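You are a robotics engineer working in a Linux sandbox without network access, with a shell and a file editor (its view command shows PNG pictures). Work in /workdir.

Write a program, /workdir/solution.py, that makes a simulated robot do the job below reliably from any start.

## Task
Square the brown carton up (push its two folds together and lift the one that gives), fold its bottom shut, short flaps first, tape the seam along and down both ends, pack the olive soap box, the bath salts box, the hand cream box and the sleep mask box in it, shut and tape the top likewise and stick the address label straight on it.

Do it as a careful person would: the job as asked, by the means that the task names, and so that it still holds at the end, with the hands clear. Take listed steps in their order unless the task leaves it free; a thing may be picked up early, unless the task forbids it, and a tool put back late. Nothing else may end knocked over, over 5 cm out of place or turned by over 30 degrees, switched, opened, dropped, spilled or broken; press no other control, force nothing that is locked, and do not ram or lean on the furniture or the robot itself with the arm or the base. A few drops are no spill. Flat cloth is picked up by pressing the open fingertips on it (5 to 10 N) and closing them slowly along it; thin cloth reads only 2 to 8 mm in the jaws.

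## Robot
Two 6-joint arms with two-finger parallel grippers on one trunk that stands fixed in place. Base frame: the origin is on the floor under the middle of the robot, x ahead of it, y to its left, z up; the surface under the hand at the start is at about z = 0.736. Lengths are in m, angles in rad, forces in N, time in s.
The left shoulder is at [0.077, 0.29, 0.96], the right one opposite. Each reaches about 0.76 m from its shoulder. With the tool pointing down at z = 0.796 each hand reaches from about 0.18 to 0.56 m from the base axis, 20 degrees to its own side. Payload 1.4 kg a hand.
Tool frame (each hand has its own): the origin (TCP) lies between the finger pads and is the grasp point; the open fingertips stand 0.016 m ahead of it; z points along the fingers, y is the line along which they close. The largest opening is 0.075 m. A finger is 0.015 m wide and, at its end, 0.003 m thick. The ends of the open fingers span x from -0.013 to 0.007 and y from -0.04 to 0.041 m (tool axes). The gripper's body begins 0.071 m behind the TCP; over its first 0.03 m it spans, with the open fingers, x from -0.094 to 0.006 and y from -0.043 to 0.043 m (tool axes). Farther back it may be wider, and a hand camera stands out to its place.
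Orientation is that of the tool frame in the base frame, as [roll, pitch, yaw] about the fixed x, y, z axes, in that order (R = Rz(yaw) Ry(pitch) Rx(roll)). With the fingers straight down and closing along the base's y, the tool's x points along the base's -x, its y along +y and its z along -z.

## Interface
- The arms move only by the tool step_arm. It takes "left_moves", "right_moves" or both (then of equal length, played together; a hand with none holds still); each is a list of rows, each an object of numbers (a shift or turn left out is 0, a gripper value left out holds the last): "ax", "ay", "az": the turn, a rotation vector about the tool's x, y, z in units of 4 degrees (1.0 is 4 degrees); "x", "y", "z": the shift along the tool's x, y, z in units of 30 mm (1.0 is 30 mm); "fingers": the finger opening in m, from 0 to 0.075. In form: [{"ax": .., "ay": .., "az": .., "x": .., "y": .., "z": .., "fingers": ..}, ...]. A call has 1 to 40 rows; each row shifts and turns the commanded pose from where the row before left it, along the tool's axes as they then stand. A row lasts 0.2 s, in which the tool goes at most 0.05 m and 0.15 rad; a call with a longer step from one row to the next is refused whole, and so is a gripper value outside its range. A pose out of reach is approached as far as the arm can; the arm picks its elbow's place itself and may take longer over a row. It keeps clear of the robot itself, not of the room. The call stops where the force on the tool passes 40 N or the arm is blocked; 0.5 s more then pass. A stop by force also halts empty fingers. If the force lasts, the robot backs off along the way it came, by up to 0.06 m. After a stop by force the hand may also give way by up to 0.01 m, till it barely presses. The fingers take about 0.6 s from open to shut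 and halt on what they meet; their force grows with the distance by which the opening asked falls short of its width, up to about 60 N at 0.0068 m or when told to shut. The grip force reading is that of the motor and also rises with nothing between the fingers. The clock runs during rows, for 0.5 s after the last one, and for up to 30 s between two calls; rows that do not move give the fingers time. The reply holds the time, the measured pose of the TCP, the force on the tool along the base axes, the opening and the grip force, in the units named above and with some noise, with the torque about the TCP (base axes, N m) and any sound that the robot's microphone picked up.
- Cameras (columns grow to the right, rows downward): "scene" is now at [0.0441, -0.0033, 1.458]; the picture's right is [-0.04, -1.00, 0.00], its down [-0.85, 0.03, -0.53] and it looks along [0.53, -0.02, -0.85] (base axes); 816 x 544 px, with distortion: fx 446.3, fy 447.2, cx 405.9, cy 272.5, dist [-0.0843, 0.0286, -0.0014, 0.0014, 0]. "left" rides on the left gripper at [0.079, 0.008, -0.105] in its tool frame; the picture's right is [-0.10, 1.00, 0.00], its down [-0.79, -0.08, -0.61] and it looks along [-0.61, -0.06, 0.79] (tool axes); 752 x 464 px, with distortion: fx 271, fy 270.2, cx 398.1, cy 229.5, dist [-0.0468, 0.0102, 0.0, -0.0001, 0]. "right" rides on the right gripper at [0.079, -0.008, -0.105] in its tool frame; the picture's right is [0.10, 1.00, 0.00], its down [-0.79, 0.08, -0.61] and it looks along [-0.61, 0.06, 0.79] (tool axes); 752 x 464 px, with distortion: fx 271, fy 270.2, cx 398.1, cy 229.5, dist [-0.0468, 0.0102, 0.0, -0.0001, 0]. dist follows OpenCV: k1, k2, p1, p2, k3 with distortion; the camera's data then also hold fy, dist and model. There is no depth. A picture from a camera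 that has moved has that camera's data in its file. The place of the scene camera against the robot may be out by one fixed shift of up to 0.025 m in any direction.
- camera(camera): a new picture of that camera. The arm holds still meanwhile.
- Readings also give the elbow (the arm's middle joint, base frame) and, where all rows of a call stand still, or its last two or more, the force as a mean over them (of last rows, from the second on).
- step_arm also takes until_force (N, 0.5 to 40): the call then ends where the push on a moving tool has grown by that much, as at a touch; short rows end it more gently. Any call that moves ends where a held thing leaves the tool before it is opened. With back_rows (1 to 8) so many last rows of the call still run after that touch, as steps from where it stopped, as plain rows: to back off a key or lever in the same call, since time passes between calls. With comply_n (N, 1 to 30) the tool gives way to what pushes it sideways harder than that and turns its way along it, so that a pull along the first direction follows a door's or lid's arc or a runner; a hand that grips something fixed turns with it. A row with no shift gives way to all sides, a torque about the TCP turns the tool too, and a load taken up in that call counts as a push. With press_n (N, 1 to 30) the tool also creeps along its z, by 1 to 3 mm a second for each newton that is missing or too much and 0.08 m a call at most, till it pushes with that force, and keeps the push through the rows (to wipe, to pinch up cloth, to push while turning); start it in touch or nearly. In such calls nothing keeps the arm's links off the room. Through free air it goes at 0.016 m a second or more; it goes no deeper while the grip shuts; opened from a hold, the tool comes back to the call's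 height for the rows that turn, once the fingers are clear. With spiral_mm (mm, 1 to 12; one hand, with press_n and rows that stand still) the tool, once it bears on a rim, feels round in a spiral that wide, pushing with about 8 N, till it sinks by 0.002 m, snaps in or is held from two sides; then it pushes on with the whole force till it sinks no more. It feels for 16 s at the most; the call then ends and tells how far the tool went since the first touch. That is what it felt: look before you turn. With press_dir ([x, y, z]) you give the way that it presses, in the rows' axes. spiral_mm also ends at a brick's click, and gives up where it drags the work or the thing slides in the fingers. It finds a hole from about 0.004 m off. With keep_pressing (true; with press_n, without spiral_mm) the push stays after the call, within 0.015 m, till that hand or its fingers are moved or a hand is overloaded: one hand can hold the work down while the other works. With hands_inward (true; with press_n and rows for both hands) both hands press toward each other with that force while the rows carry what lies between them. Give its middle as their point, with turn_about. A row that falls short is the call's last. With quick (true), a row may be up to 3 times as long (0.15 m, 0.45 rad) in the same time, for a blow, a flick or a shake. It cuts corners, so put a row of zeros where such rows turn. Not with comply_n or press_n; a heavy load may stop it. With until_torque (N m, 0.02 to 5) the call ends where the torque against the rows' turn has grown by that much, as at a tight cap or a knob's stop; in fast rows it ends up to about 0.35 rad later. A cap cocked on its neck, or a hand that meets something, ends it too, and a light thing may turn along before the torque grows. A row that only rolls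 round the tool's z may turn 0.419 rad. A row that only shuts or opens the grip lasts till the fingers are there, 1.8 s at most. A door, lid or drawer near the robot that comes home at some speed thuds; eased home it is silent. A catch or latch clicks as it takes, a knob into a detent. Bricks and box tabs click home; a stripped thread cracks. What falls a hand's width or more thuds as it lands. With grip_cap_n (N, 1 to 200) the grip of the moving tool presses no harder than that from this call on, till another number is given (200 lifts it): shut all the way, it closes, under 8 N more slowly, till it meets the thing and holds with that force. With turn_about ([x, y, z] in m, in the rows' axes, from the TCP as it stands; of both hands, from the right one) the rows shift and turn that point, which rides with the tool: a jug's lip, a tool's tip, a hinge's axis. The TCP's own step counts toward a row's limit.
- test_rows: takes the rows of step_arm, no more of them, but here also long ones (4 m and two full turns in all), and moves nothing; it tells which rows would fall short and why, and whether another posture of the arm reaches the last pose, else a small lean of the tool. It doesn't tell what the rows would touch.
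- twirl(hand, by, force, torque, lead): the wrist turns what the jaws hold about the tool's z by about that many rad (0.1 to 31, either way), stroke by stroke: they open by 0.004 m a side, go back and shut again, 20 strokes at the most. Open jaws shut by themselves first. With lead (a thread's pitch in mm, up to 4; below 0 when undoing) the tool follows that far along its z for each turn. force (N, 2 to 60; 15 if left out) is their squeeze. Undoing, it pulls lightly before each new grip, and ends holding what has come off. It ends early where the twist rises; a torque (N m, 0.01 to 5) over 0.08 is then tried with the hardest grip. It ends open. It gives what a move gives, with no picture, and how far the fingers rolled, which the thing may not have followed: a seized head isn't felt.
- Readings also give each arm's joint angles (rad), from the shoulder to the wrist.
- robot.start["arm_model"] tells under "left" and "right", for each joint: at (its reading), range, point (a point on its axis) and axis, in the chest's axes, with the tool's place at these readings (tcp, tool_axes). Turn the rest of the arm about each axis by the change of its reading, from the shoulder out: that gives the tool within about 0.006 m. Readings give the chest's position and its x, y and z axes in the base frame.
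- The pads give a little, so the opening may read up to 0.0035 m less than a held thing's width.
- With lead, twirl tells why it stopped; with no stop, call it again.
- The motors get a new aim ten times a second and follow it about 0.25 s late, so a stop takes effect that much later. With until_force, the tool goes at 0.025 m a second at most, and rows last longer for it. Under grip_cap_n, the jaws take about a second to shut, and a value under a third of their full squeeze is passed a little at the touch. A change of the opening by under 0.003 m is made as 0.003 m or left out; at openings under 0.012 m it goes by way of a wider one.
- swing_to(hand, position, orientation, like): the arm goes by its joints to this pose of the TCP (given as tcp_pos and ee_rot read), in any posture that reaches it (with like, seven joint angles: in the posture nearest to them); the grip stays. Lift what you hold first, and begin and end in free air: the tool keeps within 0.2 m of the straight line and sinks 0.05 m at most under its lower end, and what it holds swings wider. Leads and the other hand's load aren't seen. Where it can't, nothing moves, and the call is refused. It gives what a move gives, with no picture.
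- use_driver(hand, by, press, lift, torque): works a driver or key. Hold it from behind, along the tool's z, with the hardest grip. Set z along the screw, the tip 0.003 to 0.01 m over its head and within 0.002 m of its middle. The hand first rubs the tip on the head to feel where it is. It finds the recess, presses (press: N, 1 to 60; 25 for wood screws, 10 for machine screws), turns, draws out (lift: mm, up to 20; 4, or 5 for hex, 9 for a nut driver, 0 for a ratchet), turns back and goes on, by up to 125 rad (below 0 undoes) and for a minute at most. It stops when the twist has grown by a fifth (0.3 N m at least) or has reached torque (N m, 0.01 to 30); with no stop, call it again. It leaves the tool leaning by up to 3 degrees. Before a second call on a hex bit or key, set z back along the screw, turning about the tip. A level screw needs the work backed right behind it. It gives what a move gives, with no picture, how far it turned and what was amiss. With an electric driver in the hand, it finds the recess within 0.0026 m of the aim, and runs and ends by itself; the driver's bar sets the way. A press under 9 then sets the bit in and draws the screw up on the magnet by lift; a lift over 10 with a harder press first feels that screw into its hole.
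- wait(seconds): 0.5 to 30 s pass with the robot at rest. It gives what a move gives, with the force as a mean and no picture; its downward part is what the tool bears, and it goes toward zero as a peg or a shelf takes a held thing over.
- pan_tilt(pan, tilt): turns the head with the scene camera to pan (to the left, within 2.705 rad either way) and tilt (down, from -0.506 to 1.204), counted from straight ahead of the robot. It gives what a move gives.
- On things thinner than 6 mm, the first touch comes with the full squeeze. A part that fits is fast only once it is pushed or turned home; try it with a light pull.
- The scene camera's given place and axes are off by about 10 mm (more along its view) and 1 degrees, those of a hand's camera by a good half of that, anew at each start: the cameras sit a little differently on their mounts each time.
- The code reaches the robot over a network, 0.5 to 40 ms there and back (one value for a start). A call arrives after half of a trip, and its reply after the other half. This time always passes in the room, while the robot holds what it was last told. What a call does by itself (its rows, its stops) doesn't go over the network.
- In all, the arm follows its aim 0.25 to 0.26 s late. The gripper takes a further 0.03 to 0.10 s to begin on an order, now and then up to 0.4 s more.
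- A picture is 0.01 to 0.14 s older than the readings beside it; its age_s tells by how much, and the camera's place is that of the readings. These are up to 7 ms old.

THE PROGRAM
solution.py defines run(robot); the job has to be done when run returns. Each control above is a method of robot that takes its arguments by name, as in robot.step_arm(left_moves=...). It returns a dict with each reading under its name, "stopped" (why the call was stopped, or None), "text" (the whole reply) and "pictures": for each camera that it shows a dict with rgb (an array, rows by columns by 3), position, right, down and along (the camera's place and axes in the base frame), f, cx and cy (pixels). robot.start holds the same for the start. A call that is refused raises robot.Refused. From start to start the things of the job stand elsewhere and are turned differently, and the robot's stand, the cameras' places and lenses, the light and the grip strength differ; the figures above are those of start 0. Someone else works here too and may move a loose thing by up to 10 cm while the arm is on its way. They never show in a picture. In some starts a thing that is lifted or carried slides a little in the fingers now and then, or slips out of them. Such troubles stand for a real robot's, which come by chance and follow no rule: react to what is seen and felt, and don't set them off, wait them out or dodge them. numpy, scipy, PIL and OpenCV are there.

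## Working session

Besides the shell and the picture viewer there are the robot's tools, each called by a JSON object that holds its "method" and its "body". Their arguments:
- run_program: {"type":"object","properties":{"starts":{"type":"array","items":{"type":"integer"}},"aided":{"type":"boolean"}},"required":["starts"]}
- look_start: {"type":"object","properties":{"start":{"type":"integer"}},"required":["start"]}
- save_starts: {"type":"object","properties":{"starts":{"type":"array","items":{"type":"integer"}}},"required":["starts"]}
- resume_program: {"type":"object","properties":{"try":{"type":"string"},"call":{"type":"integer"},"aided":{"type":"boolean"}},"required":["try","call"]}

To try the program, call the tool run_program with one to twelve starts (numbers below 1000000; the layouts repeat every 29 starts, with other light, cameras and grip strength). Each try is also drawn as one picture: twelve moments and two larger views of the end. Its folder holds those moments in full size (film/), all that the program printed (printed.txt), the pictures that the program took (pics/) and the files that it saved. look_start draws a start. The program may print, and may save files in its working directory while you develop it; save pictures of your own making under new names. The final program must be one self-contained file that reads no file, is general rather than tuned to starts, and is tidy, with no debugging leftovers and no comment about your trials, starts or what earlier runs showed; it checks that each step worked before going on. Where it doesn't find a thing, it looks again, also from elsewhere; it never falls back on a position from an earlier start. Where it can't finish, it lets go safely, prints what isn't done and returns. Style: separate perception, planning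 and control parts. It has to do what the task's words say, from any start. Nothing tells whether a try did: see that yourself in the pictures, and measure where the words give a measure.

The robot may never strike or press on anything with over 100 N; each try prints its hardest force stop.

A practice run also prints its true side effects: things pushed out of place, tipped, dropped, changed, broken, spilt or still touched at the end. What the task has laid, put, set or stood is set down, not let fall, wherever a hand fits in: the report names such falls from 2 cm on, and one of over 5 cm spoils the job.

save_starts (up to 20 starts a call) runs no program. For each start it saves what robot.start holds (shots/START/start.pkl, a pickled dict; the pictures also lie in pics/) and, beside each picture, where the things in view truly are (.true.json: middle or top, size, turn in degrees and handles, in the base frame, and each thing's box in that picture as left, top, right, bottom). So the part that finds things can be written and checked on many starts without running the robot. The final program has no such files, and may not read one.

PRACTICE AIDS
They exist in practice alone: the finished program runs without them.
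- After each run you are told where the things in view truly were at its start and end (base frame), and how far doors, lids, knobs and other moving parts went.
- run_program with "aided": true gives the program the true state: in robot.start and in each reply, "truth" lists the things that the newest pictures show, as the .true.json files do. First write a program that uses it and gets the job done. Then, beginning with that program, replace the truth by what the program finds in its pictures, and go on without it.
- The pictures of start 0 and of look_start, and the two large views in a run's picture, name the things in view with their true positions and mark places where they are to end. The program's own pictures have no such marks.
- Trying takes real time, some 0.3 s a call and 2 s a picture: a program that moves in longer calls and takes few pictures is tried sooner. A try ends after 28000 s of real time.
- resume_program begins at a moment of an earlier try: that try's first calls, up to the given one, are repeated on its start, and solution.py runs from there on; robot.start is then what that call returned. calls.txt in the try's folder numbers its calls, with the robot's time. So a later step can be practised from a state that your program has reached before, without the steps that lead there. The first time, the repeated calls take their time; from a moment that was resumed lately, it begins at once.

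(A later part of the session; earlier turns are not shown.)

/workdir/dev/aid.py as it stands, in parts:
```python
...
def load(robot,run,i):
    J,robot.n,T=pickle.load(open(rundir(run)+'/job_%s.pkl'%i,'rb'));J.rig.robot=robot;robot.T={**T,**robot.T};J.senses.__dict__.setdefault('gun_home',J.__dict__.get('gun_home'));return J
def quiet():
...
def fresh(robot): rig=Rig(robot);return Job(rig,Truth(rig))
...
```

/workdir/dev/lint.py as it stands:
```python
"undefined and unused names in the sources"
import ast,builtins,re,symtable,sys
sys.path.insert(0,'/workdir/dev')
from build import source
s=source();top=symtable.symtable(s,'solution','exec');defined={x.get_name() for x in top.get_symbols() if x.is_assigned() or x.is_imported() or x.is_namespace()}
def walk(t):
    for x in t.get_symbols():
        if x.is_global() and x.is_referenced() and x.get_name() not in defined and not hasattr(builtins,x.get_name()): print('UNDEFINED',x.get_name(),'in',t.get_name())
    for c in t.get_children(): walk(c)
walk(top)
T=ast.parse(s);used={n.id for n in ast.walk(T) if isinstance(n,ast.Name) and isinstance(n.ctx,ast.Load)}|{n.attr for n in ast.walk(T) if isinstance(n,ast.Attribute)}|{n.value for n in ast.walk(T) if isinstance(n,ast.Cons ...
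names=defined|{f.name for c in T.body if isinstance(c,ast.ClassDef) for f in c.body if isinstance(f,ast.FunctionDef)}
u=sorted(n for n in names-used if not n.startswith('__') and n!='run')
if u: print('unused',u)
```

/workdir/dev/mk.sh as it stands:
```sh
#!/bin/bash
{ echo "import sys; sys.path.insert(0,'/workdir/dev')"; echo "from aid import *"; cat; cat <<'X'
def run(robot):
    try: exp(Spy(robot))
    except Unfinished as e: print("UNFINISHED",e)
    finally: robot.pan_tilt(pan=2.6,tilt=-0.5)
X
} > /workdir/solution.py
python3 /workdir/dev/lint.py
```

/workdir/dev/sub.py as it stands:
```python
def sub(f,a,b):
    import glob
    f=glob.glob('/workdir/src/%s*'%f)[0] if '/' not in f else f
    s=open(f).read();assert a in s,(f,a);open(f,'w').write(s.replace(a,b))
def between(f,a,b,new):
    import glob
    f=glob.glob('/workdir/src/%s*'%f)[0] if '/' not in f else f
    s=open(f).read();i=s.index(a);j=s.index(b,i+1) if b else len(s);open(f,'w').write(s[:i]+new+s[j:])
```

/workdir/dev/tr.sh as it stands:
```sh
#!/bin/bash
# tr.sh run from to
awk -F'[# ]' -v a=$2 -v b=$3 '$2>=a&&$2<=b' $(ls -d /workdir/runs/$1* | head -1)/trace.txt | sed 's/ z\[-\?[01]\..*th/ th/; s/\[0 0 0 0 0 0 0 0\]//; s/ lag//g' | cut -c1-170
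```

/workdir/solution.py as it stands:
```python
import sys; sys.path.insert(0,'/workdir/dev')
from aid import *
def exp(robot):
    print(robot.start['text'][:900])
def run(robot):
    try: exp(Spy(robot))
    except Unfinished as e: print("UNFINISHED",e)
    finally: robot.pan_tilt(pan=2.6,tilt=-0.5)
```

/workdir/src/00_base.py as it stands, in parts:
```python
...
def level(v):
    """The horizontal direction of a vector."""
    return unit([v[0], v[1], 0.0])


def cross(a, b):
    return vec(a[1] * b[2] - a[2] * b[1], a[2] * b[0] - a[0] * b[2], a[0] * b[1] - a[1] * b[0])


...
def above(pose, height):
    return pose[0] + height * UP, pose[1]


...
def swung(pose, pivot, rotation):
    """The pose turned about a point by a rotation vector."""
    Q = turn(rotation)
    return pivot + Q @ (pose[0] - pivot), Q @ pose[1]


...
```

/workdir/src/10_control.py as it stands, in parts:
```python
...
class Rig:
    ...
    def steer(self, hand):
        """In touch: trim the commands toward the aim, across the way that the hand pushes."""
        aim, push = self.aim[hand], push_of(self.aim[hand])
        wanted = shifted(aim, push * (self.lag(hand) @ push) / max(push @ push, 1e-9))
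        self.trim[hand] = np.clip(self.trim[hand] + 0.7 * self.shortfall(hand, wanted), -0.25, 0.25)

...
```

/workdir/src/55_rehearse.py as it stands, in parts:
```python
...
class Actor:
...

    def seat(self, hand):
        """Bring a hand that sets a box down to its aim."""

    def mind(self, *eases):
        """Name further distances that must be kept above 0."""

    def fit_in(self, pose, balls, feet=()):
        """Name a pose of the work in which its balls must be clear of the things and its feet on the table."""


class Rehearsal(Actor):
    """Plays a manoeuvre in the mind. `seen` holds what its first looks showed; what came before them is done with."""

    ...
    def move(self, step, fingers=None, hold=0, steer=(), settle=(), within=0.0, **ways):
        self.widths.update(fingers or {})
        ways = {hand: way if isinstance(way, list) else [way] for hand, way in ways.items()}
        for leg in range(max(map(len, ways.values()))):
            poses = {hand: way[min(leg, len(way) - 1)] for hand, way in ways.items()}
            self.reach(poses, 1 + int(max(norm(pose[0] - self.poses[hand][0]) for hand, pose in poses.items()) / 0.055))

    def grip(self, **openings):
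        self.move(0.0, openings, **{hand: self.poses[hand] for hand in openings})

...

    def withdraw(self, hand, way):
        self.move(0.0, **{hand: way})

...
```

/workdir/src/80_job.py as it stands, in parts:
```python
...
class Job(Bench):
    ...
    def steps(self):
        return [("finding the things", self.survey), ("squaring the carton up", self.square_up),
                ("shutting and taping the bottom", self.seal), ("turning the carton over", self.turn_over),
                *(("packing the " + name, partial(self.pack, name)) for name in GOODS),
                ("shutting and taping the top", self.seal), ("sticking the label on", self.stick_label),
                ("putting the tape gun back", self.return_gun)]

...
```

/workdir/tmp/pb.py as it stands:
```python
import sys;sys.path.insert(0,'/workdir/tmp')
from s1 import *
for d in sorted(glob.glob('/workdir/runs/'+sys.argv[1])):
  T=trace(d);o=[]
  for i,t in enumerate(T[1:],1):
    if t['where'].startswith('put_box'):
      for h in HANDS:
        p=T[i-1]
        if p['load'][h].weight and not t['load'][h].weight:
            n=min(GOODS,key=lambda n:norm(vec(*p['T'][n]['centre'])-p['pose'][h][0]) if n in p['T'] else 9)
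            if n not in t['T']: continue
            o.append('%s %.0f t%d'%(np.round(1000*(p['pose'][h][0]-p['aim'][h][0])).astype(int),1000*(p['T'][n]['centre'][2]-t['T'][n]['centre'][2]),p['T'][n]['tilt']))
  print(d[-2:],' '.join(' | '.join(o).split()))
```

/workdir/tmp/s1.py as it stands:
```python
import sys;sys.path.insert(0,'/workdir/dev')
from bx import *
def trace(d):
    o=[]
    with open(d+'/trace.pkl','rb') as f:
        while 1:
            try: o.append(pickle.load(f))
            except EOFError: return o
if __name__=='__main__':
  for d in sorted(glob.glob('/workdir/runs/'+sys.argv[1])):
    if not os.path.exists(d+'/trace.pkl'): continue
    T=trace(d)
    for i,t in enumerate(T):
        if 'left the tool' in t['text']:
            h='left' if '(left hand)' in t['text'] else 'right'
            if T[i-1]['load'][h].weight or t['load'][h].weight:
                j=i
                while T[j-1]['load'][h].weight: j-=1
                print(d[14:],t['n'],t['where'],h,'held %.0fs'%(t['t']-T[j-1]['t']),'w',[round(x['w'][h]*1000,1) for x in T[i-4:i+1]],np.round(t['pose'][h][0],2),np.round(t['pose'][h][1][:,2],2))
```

```bash
cd /workdir && cat > tmp/e.py <<'E'
import sys; sys.path.insert(0,'/workdir/dev')
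from sub import *
sub('55','''            allowed[WRIST_MOTOR] = 0.002
''','')
sub('00',"WRIST_MOTOR = -14        # the first of the arm's own balls; unlike the others, it fits its part closely\n",'')
sub('50','WRIST_MOTOR','-14')
between('70','    def seat(self','    def withdraw(self','''    def seat(self, hand):
        """If the wrist has come down on a flap, it gets by when it leans back; a box that has slid down slides back in a light grip."""
        rig, aim, short = self.rig, self.rig.aim[hand], self.rig.lag(hand)[2]
        if short > 0.012:
            leaning = swung(aim, aim[0], 0.07 * cross(level(aim[0] - rig.arm[hand].shoulder), UP))
            rig.move(0.01, **{hand: [above(aim, short + 0.012), above(leaning, short + 0.012), leaning, aim]})
        if rig.lag(hand)[2] > 0.012:
            for most in (3, GENTLE):
                rig.grip(most, **{hand: 0.0})
        rig.steer(hand)

''')
E
python3 tmp/e.py; python3 dev/lint.py; ls runs/105_start115 runs/105_start121 | grep -v "^$" | tr '\n' ' '; python3 tmp/pb.py '105_*' | cut -c1-600; cat dev/aid.py | cut -c1-260 | sed -n 1,200p | grep -n "def " 
```

```text
runs/105_start115: calls.txt film film.png job_1.pkl job_10.pkl job_11.pkl job_2.pkl job_3.pkl job_4.pkl job_5.pkl job_6.pkl job_7.pkl job_8.pkl job_9.pkl job_c106.pkl job_c139.pkl job_c181.pkl job_c203.pkl job_c240.pkl job_c308.pkl job_c328.pkl job_c347.pkl job_c372.pkl job_c399.pkl job_c426.pkl job_c449.pkl job_c474.pkl job_c498.pkl job_c523.pkl job_c54.pkl job_c545.pkl job_c583.pkl job_c647.pkl job_c669.pkl job_c680.pkl job_c684.pkl job_c704.pkl job_c71.pkl job_c713.pkl log.txt pics printed.txt sense_0059.pkl sense_0071.pkl sense_0077.pkl sense_0106.pkl sense_0115.pkl sense_0139.pkl sense_0145.pkl sense_0159.pkl sense_0181.pkl sense_0188.pkl sense_0203.pkl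 sense_0209.pkl sense_0225.pkl sense_0240.pkl sense_0245.pkl sense_0254.pkl sense_0259.pkl sense_0263.pkl sense_0305.pkl sense_0315.pkl sense_0328.pkl sense_0334.pkl sense_0347.pkl sense_0352.pkl sense_0372.pkl sense_0378.pkl sense_0388.pkl sense_0399.pkl sense_0404.pkl sense_0415.pkl sense_0426.pkl sense_0431.pkl sense_0449.pkl sense_0454.pkl sense_0463.pkl sense_0474.pkl sense_0479.pkl sense_0498.pkl sense_0503.pkl sense_0512.pkl sense_0523.pkl sense_0530.pkl sense_0545.pkl sense_0549.pkl sense_0568.pkl sense_0583.pkl sense_0588.pkl sense_0597.pkl sense_0602.pkl sense_0606.pkl sense_0644.pkl sense_0654.pkl sense_0669.pkl sense_0674.pkl sense_0684.pkl sense_0691.pkl sense_0701.pkl sense_0704.pkl sense_0710.pkl sense_0718.pkl sense_0729.pkl solution.py trace.pkl trace.txt view_0005.pkl view_0007.pkl view_0009.pkl view_0011.pkl view_0013.pkl view_0015.pkl view_0017.pkl view_0019.pkl view_0021.pkl view_0023.pkl view_0025.pkl view_0027.pkl view_0030.pkl view_0032.pkl view_0034.pkl view_0036.pkl view_0038.pkl view_0040.pkl view_0042.pkl view_0044.pkl view_0046.pkl view_0048.pkl view_0050.pkl view_0052.pkl view_0058.pkl view_0059.pkl view_0069.pkl view_0070.pkl view_0071.pkl view_0076.pkl view_0077.pkl view_0093.pkl view_0094.pkl view_0095.pkl view_0097.pkl view_0099.pkl view_0101.pkl view_0103.pkl view_0105.pkl view_0113.pkl view_0114.pkl view_0115.pkl view_0137.pkl view_0138.pkl view_0139.pkl view_0143.pkl view_0144.pkl view_0145.pkl view_0158.pkl view_0159.pkl view_0179.pkl view_0180.pkl view_0181.pkl view_0186.pkl view_0187.pkl view_0188.pkl view_0201.pkl view_0202.pkl view_0203.pkl view_0207.pkl view_0208.pkl view_0209.pkl view_0223.pkl view_0224.pkl view_0225.pkl view_0238.pkl view_0239.pkl view_0240.pkl view_0244.pkl view_0245.pkl view_0252.pkl view_0253.pkl view_0254.pkl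 view_0258.pkl view_0259.pkl view_0262.pkl view_0263.pkl view_0303.pkl view_0304.pkl view_0305.pkl view_0306.pkl view_0307.pkl view_0308.pkl view_0313.pkl view_0314.pkl view_0315.pkl view_0326.pkl view_0327.pkl view_0328.pkl view_0332.pkl view_0333.pkl view_0334.pkl view_0345.pkl view_0346.pkl view_0347.pkl view_0351.pkl view_0352.pkl view_0370.pkl view_0371.pkl view_0372.pkl view_0377.pkl view_0378.pkl view_0387.pkl view_0388.pkl view_0397.pkl view_0398.pkl view_0399.pkl view_0403.pkl view_0404.pkl view_0414.pkl view_0415.pkl view_0424.pkl view_0425.pkl view_0426.pkl view_0430.pkl view_0431.pkl view_0447.pkl view_0448.pkl view_0449.pkl view_0453.pkl view_0454.pkl view_0462.pkl view_0463.pkl view_0472.pkl view_0473.pkl view_0474.pkl view_0478.pkl view_0479.pkl view_0496.pkl view_0497.pkl view_0498.pkl view_0502.pkl view_0503.pkl view_0511.pkl view_0512.pkl view_0521.pkl view_0522.pkl view_0523.pkl view_0528.pkl view_0529.pkl view_0530.pkl view_0543.pkl view_0544.pkl view_0545.pkl view_0547.pkl view_0548.pkl view_0549.pkl view_0566.pkl view_0567.pkl view_0568.pkl view_0581.pkl view_0582.pkl view_0583.pkl view_0587.pkl view_0588.pkl view_0595.pkl view_0596.pkl view_0597.pkl view_0601.pkl view_0602.pkl view_0605.pkl view_0606.pkl view_0642.pkl view_0643.pkl view_0644.pkl view_0645.pkl view_0646.pkl view_0647.pkl view_0652.pkl view_0653.pkl view_0654.pkl view_0667.pkl view_0668.pkl view_0669.pkl view_0673.pkl view_0674.pkl view_0684.pkl view_0690.pkl view_0691.pkl view_0699.pkl view_0700.pkl view_0701.pkl view_0702.pkl view_0703.pkl view_0704.pkl view_0708.pkl view_0709.pkl view_0710.pkl view_0717.pkl view_0718.pkl view_0727.pkl view_0728.pkl view_0729.pkl runs/105_start121: calls.txt film film.png job_1.pkl job_10.pkl job_11.pkl job_2.pkl job_3.pkl job_4.pkl job_5.pkl job_6.pkl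 job_7.pkl job_8.pkl job_9.pkl job_c121.pkl job_c134.pkl job_c156.pkl job_c194.pkl job_c262.pkl job_c282.pkl job_c302.pkl job_c327.pkl job_c355.pkl job_c393.pkl job_c417.pkl job_c444.pkl job_c465.pkl job_c522.pkl job_c54.pkl job_c543.pkl job_c566.pkl job_c579.pkl job_c601.pkl job_c636.pkl job_c701.pkl job_c723.pkl job_c733.pkl job_c736.pkl job_c756.pkl job_c765.pkl job_c84.pkl log.txt pics printed.txt sense_0060.pkl sense_0084.pkl sense_0090.pkl sense_0100.pkl sense_0121.pkl sense_0124.pkl sense_0134.pkl sense_0141.pkl sense_0156.pkl sense_0160.pkl sense_0179.pkl sense_0194.pkl sense_0199.pkl sense_0210.pkl sense_0215.pkl sense_0219.pkl sense_0259.pkl sense_0269.pkl sense_0282.pkl sense_0289.pkl sense_0302.pkl sense_0307.pkl sense_0327.pkl sense_0333.pkl sense_0344.pkl sense_0355.pkl sense_0359.pkl sense_0367.pkl sense_0370.pkl sense_0384.pkl sense_0387.pkl sense_0390.pkl sense_0393.pkl sense_0398.pkl sense_0417.pkl sense_0422.pkl sense_0430.pkl sense_0444.pkl sense_0449.pkl sense_0465.pkl sense_0471.pkl sense_0483.pkl sense_0499.pkl sense_0502.pkl sense_0516.pkl sense_0519.pkl sense_0522.pkl sense_0526.pkl sense_0543.pkl sense_0548.pkl sense_0555.pkl sense_0566.pkl sense_0570.pkl sense_0579.pkl sense_0586.pkl sense_0601.pkl sense_0605.pkl sense_0621.pkl sense_0636.pkl sense_0639.pkl sense_0648.pkl sense_0652.pkl sense_0656.pkl sense_0698.pkl sense_0708.pkl sense_0723.pkl sense_0728.pkl sense_0736.pkl sense_0743.pkl sense_0753.pkl sense_0756.pkl sense_0762.pkl sense_0770.pkl sense_0782.pkl solution.py trace.pkl trace.txt view_0005.pkl view_0007.pkl view_0009.pkl view_0011.pkl view_0013.pkl view_0015.pkl view_0017.pkl view_0019.pkl view_0021.pkl view_0023.pkl view_0025.pkl view_0027.pkl view_0030.pkl view_0032.pkl view_0034.pkl view_0036.pkl view_0038.pkl view_0040.pkl view_0042.pkl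 view_0044.pkl view_0046.pkl view_0048.pkl view_0050.pkl view_0052.pkl view_0058.pkl view_0059.pkl view_0060.pkl view_0082.pkl view_0083.pkl view_0084.pkl view_0088.pkl view_0089.pkl view_0090.pkl view_0099.pkl view_0100.pkl view_0119.pkl view_0120.pkl view_0121.pkl view_0123.pkl view_0124.pkl view_0132.pkl view_0133.pkl view_0134.pkl view_0139.pkl view_0140.pkl view_0141.pkl view_0154.pkl view_0155.pkl view_0156.pkl view_0158.pkl view_0159.pkl view_0160.pkl view_0177.pkl view_0178.pkl view_0179.pkl view_0192.pkl view_0193.pkl view_0194.pkl view_0198.pkl view_0199.pkl view_0208.pkl view_0209.pkl view_0210.pkl view_0214.pkl view_0215.pkl view_0218.pkl view_0219.pkl view_0257.pkl view_0258.pkl view_0259.pkl view_0260.pkl view_0261.pkl view_0262.pkl view_0267.pkl view_0268.pkl view_0269.pkl view_0280.pkl view_0281.pkl view_0282.pkl view_0287.pkl view_0288.pkl view_0289.pkl view_0300.pkl view_0301.pkl view_0302.pkl view_0306.pkl view_0307.pkl view_0325.pkl view_0326.pkl view_0327.pkl view_0332.pkl view_0333.pkl view_0343.pkl view_0344.pkl view_0353.pkl view_0354.pkl view_0355.pkl view_0358.pkl view_0359.pkl view_0365.pkl view_0366.pkl view_0367.pkl view_0368.pkl view_0369.pkl view_0370.pkl view_0371.pkl view_0372.pkl view_0373.pkl view_0375.pkl view_0377.pkl view_0379.pkl view_0381.pkl view_0383.pkl view_0385.pkl view_0386.pkl view_0387.pkl view_0388.pkl view_0389.pkl view_0390.pkl view_0391.pkl view_0392.pkl view_0393.pkl view_0397.pkl view_0398.pkl view_0415.pkl view_0416.pkl view_0417.pkl view_0421.pkl view_0422.pkl view_0429.pkl view_0430.pkl view_0442.pkl view_0443.pkl view_0444.pkl view_0448.pkl view_0449.pkl view_0463.pkl view_0464.pkl view_0465.pkl view_0470.pkl view_0471.pkl view_0482.pkl view_0483.pkl view_0497.pkl view_0498.pkl view_0499.pkl view_0500.pkl view_0501.pkl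 view_0502.pkl view_0503.pkl view_0504.pkl view_0505.pkl view_0507.pkl view_0509.pkl view_0511.pkl view_0513.pkl view_0515.pkl view_0517.pkl view_0518.pkl view_0519.pkl view_0520.pkl view_0521.pkl view_0522.pkl view_0525.pkl view_0526.pkl view_0541.pkl view_0542.pkl view_0543.pkl view_0547.pkl view_0548.pkl view_0554.pkl view_0555.pkl view_0564.pkl view_0565.pkl view_0566.pkl view_0568.pkl view_0569.pkl view_0570.pkl view_0577.pkl view_0578.pkl view_0579.pkl view_0584.pkl view_0585.pkl view_0586.pkl view_0599.pkl view_0600.pkl view_0601.pkl view_0603.pkl view_0604.pkl view_0605.pkl view_0619.pkl view_0620.pkl view_0621.pkl view_0634.pkl view_0635.pkl view_0636.pkl view_0638.pkl view_0639.pkl view_0646.pkl view_0647.pkl view_0648.pkl view_0651.pkl view_0652.pkl view_0655.pkl view_0656.pkl view_0696.pkl view_0697.pkl view_0698.pkl view_0699.pkl view_0700.pkl view_0701.pkl view_0706.pkl view_0707.pkl view_0708.pkl view_0721.pkl view_0722.pkl view_0723.pkl view_0727.pkl view_0728.pkl view_0736.pkl view_0742.pkl view_0743.pkl view_0751.pkl view_0752.pkl view_0753.pkl view_0754.pkl view_0755.pkl view_0756.pkl view_0760.pkl view_0761.pkl view_0762.pkl view_0769.pkl view_0770.pkl view_0780.pkl view_0781.pkl view_0782.pkl 14 [ 0 -1 -4] 8 t17 | [ 0 -1 -3] 6 t17 | [-3 -1 -5] 3 t27 | [-1 -3 -5] 1 t3 | [-1 -3 -4] 1 t2 | [-2 1 -5] 1 t1 | [ 1 -1 -2] 1 t4
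15 [1 3 8] 5 t25 | [ 4 -1 1] 0 t1 | [-4 -1 -3] 9 t25 | [-4 0 -4] 10 t20 | [ 1 -2 -1] 0 t2 | [-3 -2 -3] 2 t4 | [ 2 -2 2] 3 t10 | [ 5 0 28] 38 t2
18 [ 0 1 -1] 0 t1 | [-1 -1 -5] 8 t22 | [ 0 1 -4] 0 t0 | [-4 -1 -4] 2 t27 | [ 0 0 -5] 0 t0 | [-2 -1 -4] 0 t0 | [-2 -1 -2] 1 t4 | [ 0 0 -2] 3 t5
19 [-2 1 -3] 8 t6 | [-1 3 -4] 3 t1
21 [-1 1 -3] 0 t0 | [15 3 10] 18 t31 | [-1 -1 -1] 1 t1 | [ 7 -2 14] 15 t28 | [-2 1 -4] 1 t4 | [-1 -2 -2] 0 t0 | [ 10 -13 24] 0 t20
24 [ 0 -1 -1] 4 t11 | [-1 1 -1] 0 t0 | [ 2 2 -5] 4 t10 | [-6 -1 -3] 13 t24 | [-1 2 -5] 1 t2 | [-2 1 -3] 1 t22 | [-1 3 -4] 1 t6 | [-2 -1 -3] 1 t2 | [-1 0 -5] 2 t6 | [ 1 1 -2] 2 t1
44 [-3 -2 -6] 5 t23 | [-3 0 -3] 4 t4 | [-3 1 -5] 3 t7 | [7 2 6] 15 t29 | [ 1 0 -3] 4 t13 | [-2 1 -1] 6 t19 | [-3 2 -4] 2 t9 | [-3 -2 -5] 0 t2 | [ 1 -3 4] 8 t20 | [ 1 0 -1] 2 t2
48 [-2 0 -3] 4 t5 | [-3 1 -1] 1 t2 | [-5 -1 -6] 9 t25 | [ 0 -1 1] 1 t3 | [ 2 3 -3] 10 t22 | [ 0 -3 -3] 1 t3 | [-2 1 -2] 1 t4 | [ 1 1 -2] 4 t2
50 [-2 2 -3] 3 t8 | [-4 -2 -5] 13 t24 | [0 1 0] 1 t2 | [ 8 -7 11] 0 t0 | [-4 -2 -7] 11 t26 | [-2 2 -5] 0 t0 | [-2 -1 -4] 1 t1 | [ 0 -1 1] 0 t1 | [0 1 0] 4 t1
79 [-1 0 -5] 0 t1 | [-1 1 -5] 1 t2 | [5 0 2] 14 t27 | [ 4 -3 5] 0 t0 | [-5 -1 -6] 7 t27 | [ 0 0 -3] 1 t5 | [0 0 0] 3 t3 | [ 1 -3 3] 0 t0 | [-3 -1 -2] 2 t5
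7:    def true_carton(s,e):
12:    def true(s,n,e,*a):
21:def diff(a,e):
24:def sq(t): return ' '.join(t.split()).replace('[ ','[')
25:def logged(s,n,e,a,real,tag=''):
27:    def lk(rig,name='scene'): v=look(rig,name);s.now.update(v.truth);return v
45:def ag(*a): AG.append(_ag(*a));return AG[-1]
48:def ts(*a): r=_ts(*a);print('tape shares',[None if x is None else round(float(x),2) for x in r]);return r
50:def worst_err(g,t): return .6*norm(rim_points(stacked(g.panels()))-rim_points(stacked(t.panels())),axis=1)[:160].max() if isinstance(g,Carton) else np.dot(apart(g,t),(1,.05))
51:def wrapsense(n): setattr(Truth,n,lambda s,e,*a:logged(s,n,e,a,lambda:getattr(Senses,n)(s,e,*a)))
52:def err(g,t): return diff(Carton(g.pose,g.angle-t.angle,g.flaps-t.flaps),t) if isinstance(g,Carton) else diff(g,t)
55:def find(J,name,finder,*places):
60:def perform(s,p):
65:def call(s,name,**kw):
78:def save(J,i,quiet=False):
82:def load(robot,run,i):
84:def quiet():
87:    def pr(*a,**k):
93:def steps(J,first=0,last=99,attempts=2):
104:def fresh(robot): rig=Rig(robot);return Job(rig,Truth(rig))
105:def quick(robot):
```

```bash
cd /workdir && cat runs/105_start115/printed.txt | cut -c1-400 | head -20; cat runs/105_start121/printed.txt | cut -c1-400 | head -20; sed -n '/def load/,/^def [a-k]/p' dev/aid.py | cut -c1-300 | head -30
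```

```text
Trouble with packing the bath salts box: the bath salts box is not where it was.
Trouble with packing the hand cream box: the right hand has slipped or is caught.
def load(robot,run,i):
    J,robot.n,T=pickle.load(open(rundir(run)+'/job_%s.pkl'%i,'rb'));J.rig.robot=robot;robot.T={**T,**robot.T};J.senses.__dict__.setdefault('gun_home',J.__dict__.get('gun_home'));return J
def quiet():
    "everything goes to log.txt; only troubles are printed"
    import builtins;P=builtins.print
    def pr(*a,**k):
        if 'file' in k: return P(*a,**k)
        t=' '.join(map(str,a))
        with open('log.txt','a') as f: P(t,file=f)
        if t.startswith(('Trouble','UNFIN','The label')): P(t[:130])
    builtins.print=pr
def steps(J,first=0,last=99,attempts=2):
    sol.ATTEMPTS=attempts
    for i,(n,f) in list(enumerate(J.steps()))[first:last+1]:
        if not J.carry_out(n,f):
            for c in CAMERAS: J.rig.look(c)
            save(J,'end');break
        if i==0 and J.rig.robot.T:
            from data import gauge
            J.senses.G=gauge(flat_of(J.carton),J.rig.robot.T)
        save(J,i+1)
    return J
def fresh(robot): rig=Rig(robot);return Job(rig,Truth(rig))
```

```bash
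cd /workdir; bash dev/mk.sh <<E
def exp(robot):
    J=load(robot,'105_start115','c498');steps(J,7,7,attempts=3)
E
```

```text
(no output)
```

{"method": "resume_program", "body": {"try": "105_start115", "call": 498, "aided": true}}

```text
start 115: the program ran to its end; ended at 1014 s after 27 calls; force stops 0; side effects: none; picture: runs/107_start115/film.png
truly, at the start (base frame, m): brown carton middle [0.471, -0.213, 0.744], turned -80.0 degrees; olive soap box middle [0.5, 0.076, 0.758], turned 79.0 degrees; brown carton inside top [0.427, -0.22, 0.826], turned -80.0 degrees; bath salts box middle [0.37, -0.016, 0.763], turned -117.0 degrees; hand cream box middle [0.474, -0.027, 0.758], turned 146.0 degrees; sleep mask box middle [0.72, 0.098, 0.756], turned 148.0 degrees; address label middle [0.595, -0.009, 0.818], turned -97.0 degrees; brown carton front bottom flap middle [0.381, -0.228, 0.744], turned to 0.0 degrees (shut 90.0, open 0.0); brown carton left bottom flap middle [0.379, -0.198, 0.751], turned to 0.0 degrees (shut 90.0, open 0.0); brown carton back bottom flap middle [0.407, -0.386, 0.754], turned to 0.0 degrees (shut 90.0, open 0.0); brown carton left wall middle [0.466, -0.183, 0.751], turned to 2.0 degrees (shut 90.0, open 0.0); brown carton back wall middle [0.497, -0.37, 0.754], turned to 178.0 degrees (shut 90.0, open 0.0); brown carton left top flap middle [0.552, -0.168, 0.751], turned to 0.0 degrees (shut 90.0, open 0.0); brown carton front top flap middle [0.561, -0.198, 0.744], turned to 0.0 degrees (shut 90.0, open 0.0); brown carton back top flap middle [0.588, -0.355, 0.754], turned to 0.0 degrees (shut 90.0, open 0.0); twine spool middle [0.508, 0.288, 0.789], turned -95.0 degrees
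truly, at the end (base frame, m): brown carton middle [0.456, -0.216, 0.795], turned -99.0 degrees; olive soap box middle [0.428, -0.171, 0.765], turned 79.0 degrees; bath salts box middle [0.417, -0.26, 0.77], turned -104.0 degrees; hand cream box middle [0.354, -0.156, 0.765], turned -98.0 degrees; address label middle [0.595, -0.009, 0.818], turned -97.0 degrees; brown carton right top flap middle [0.358, -0.315, 0.882], turned to -1.4 degrees (shut 90.0, open 0.0); red tape gun middle [0.416, -0.61, 0.771], turned 25.0 degrees; brown carton right wall middle [0.358, -0.314, 0.795], turned to 89.7 degrees (shut 90.0, open 0.0); brown carton front top flap middle [0.457, -0.217, 0.886], turned to -1.4 degrees (shut 90.0, open 0.0); brown carton back top flap middle [0.296, -0.191, 0.886], turned to 1.3 degrees (shut 90.0, open 0.0); note pad middle [0.414, -0.778, 0.748], turned -103.0 degrees; brown carton back wall middle [0.295, -0.191, 0.795], turned to 90.3 degrees (shut 90.0, open 0.0)
truly, parts that move: brown carton front bottom flap turns from 90 (shut) to 0 (open) degrees: 0 at the start, -3.5 to 90.3 on the way, 90.2 at the end; brown carton left bottom flap turns from 90 (shut) to 0 (open) degrees: 0 at the start, -42.9 to 134.4 on the way, 89.9 at the end; brown carton back bottom flap turns from 90 (shut) to 0 (open) degrees: 0 at the start, -1.7 to 90.3 on the way, 90.2 at the end; brown carton left wall turns from 90 (shut) to 0 (open) degrees: 2 at the start, 2 to 133.8 on the way, 89.7 at the end; brown carton back wall turns from 90 (shut) to 0 (open) degrees: 178 at the start, 46.2 to 178 on the way, 90.3 at the end; brown carton left top flap turns from 90 (shut) to 0 (open) degrees: 0 at the start, -1.5 to 1.3 on the way, -1.5 at the end; brown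 carton front top flap turns from 90 (shut) to 0 (open) degrees: 0 at the start, -4.1 to 1.7 on the way, -1.4 at the end; brown carton back top flap turns from 90 (shut) to 0 (open) degrees: 0 at the start, -0.8 to 1.8 on the way, 1.3 at the end
> #498 pack (0.04 -0.01 180) 
  #517 the right forearm leant on something, up to 4 N
== step 8 at call 524 t 1008 cpu 9
```

```bash
cd /workdir && bash dev/tr.sh 107_start115 513 521 | cut -c1-220; python3 tmp/pb.py '107_*'
```

```text
#513 carton d[1 1 0] r[0 0 0] th90 up[0 0 0 0] lo[88 90 91 90] ERR d[0 1 -3] r[-2 0 0] th-0 up[-1 0 -1 0] lo[-2 0 0 0] ag0.59
#514 put_box:671 r[2 2 1] P[0 0 -2] w49.0 C[372 -204 795] y-98 th90 [90 90 0 90 1 0 1 0]
#515 put_box:671 r[-1 -1 -1] P[0 0 -1] w49.0 C[372 -204 795] y-98 th90 [90 90 0 90 1 0 1 0]
#516 put_box:671 r[-1 -1 0] P[0 0 0] w49.0 C[372 -204 795] y-98 th90 [90 90 0 90 1 0 1 0]
#517 put_box:672 r[-1 1 2] P[0 0 -1] w49.0 C[375 -204 795] y-99 th90 [90 90 0 90 -4 -2 1 -1]
#518 put_box:674 r[-2 1 -1] P[0 0 -1] w49.0 C[375 -204 795] y-99 th90 [90 90 0 90 -4 -2 1 -2]
#519 put_box:675 r[-3 0 -3] P[0 0 -1] w58.0 C[375 -204 795] y-99 th90 [90 90 0 90 -3 -2 1 -2]
#520 put_box:677 r[1 0 -2] P[0 0 -1] w58.0 C[375 -204 795] y-99 th90 [90 90 0 90 -1 -1 1 -2]
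#521 rest:37 r[3 3 -3] P[-3 -1 1] w0.0 C[375 -204 795] y-99 th90 [90 90 0 0 -1 -1 1 0]
15 [-2 1 -1] 1 t2
```

```bash
cd /workdir && timeout 500 python3 dev/dry.py "[21,2]" | cut -c1-200; bash dev/mk.sh <<E
def exp(robot): quiet();steps(fresh(robot),attempts=6)
E
```

```text
21 ok sim 902 cpu 99 move_gun*2 move_box*4
    open_up(0.51 -0.10 -110) 0 open_up:134 l.reach [9s]
2 ok sim 994 cpu 121 move_gun*2 shift_open*2 shift_shut*1 move_box*4
    set_upright(0.46 -0.13 -91) -3 try_packing:704 fit, 2 put_box:672 r.work [15s]
```

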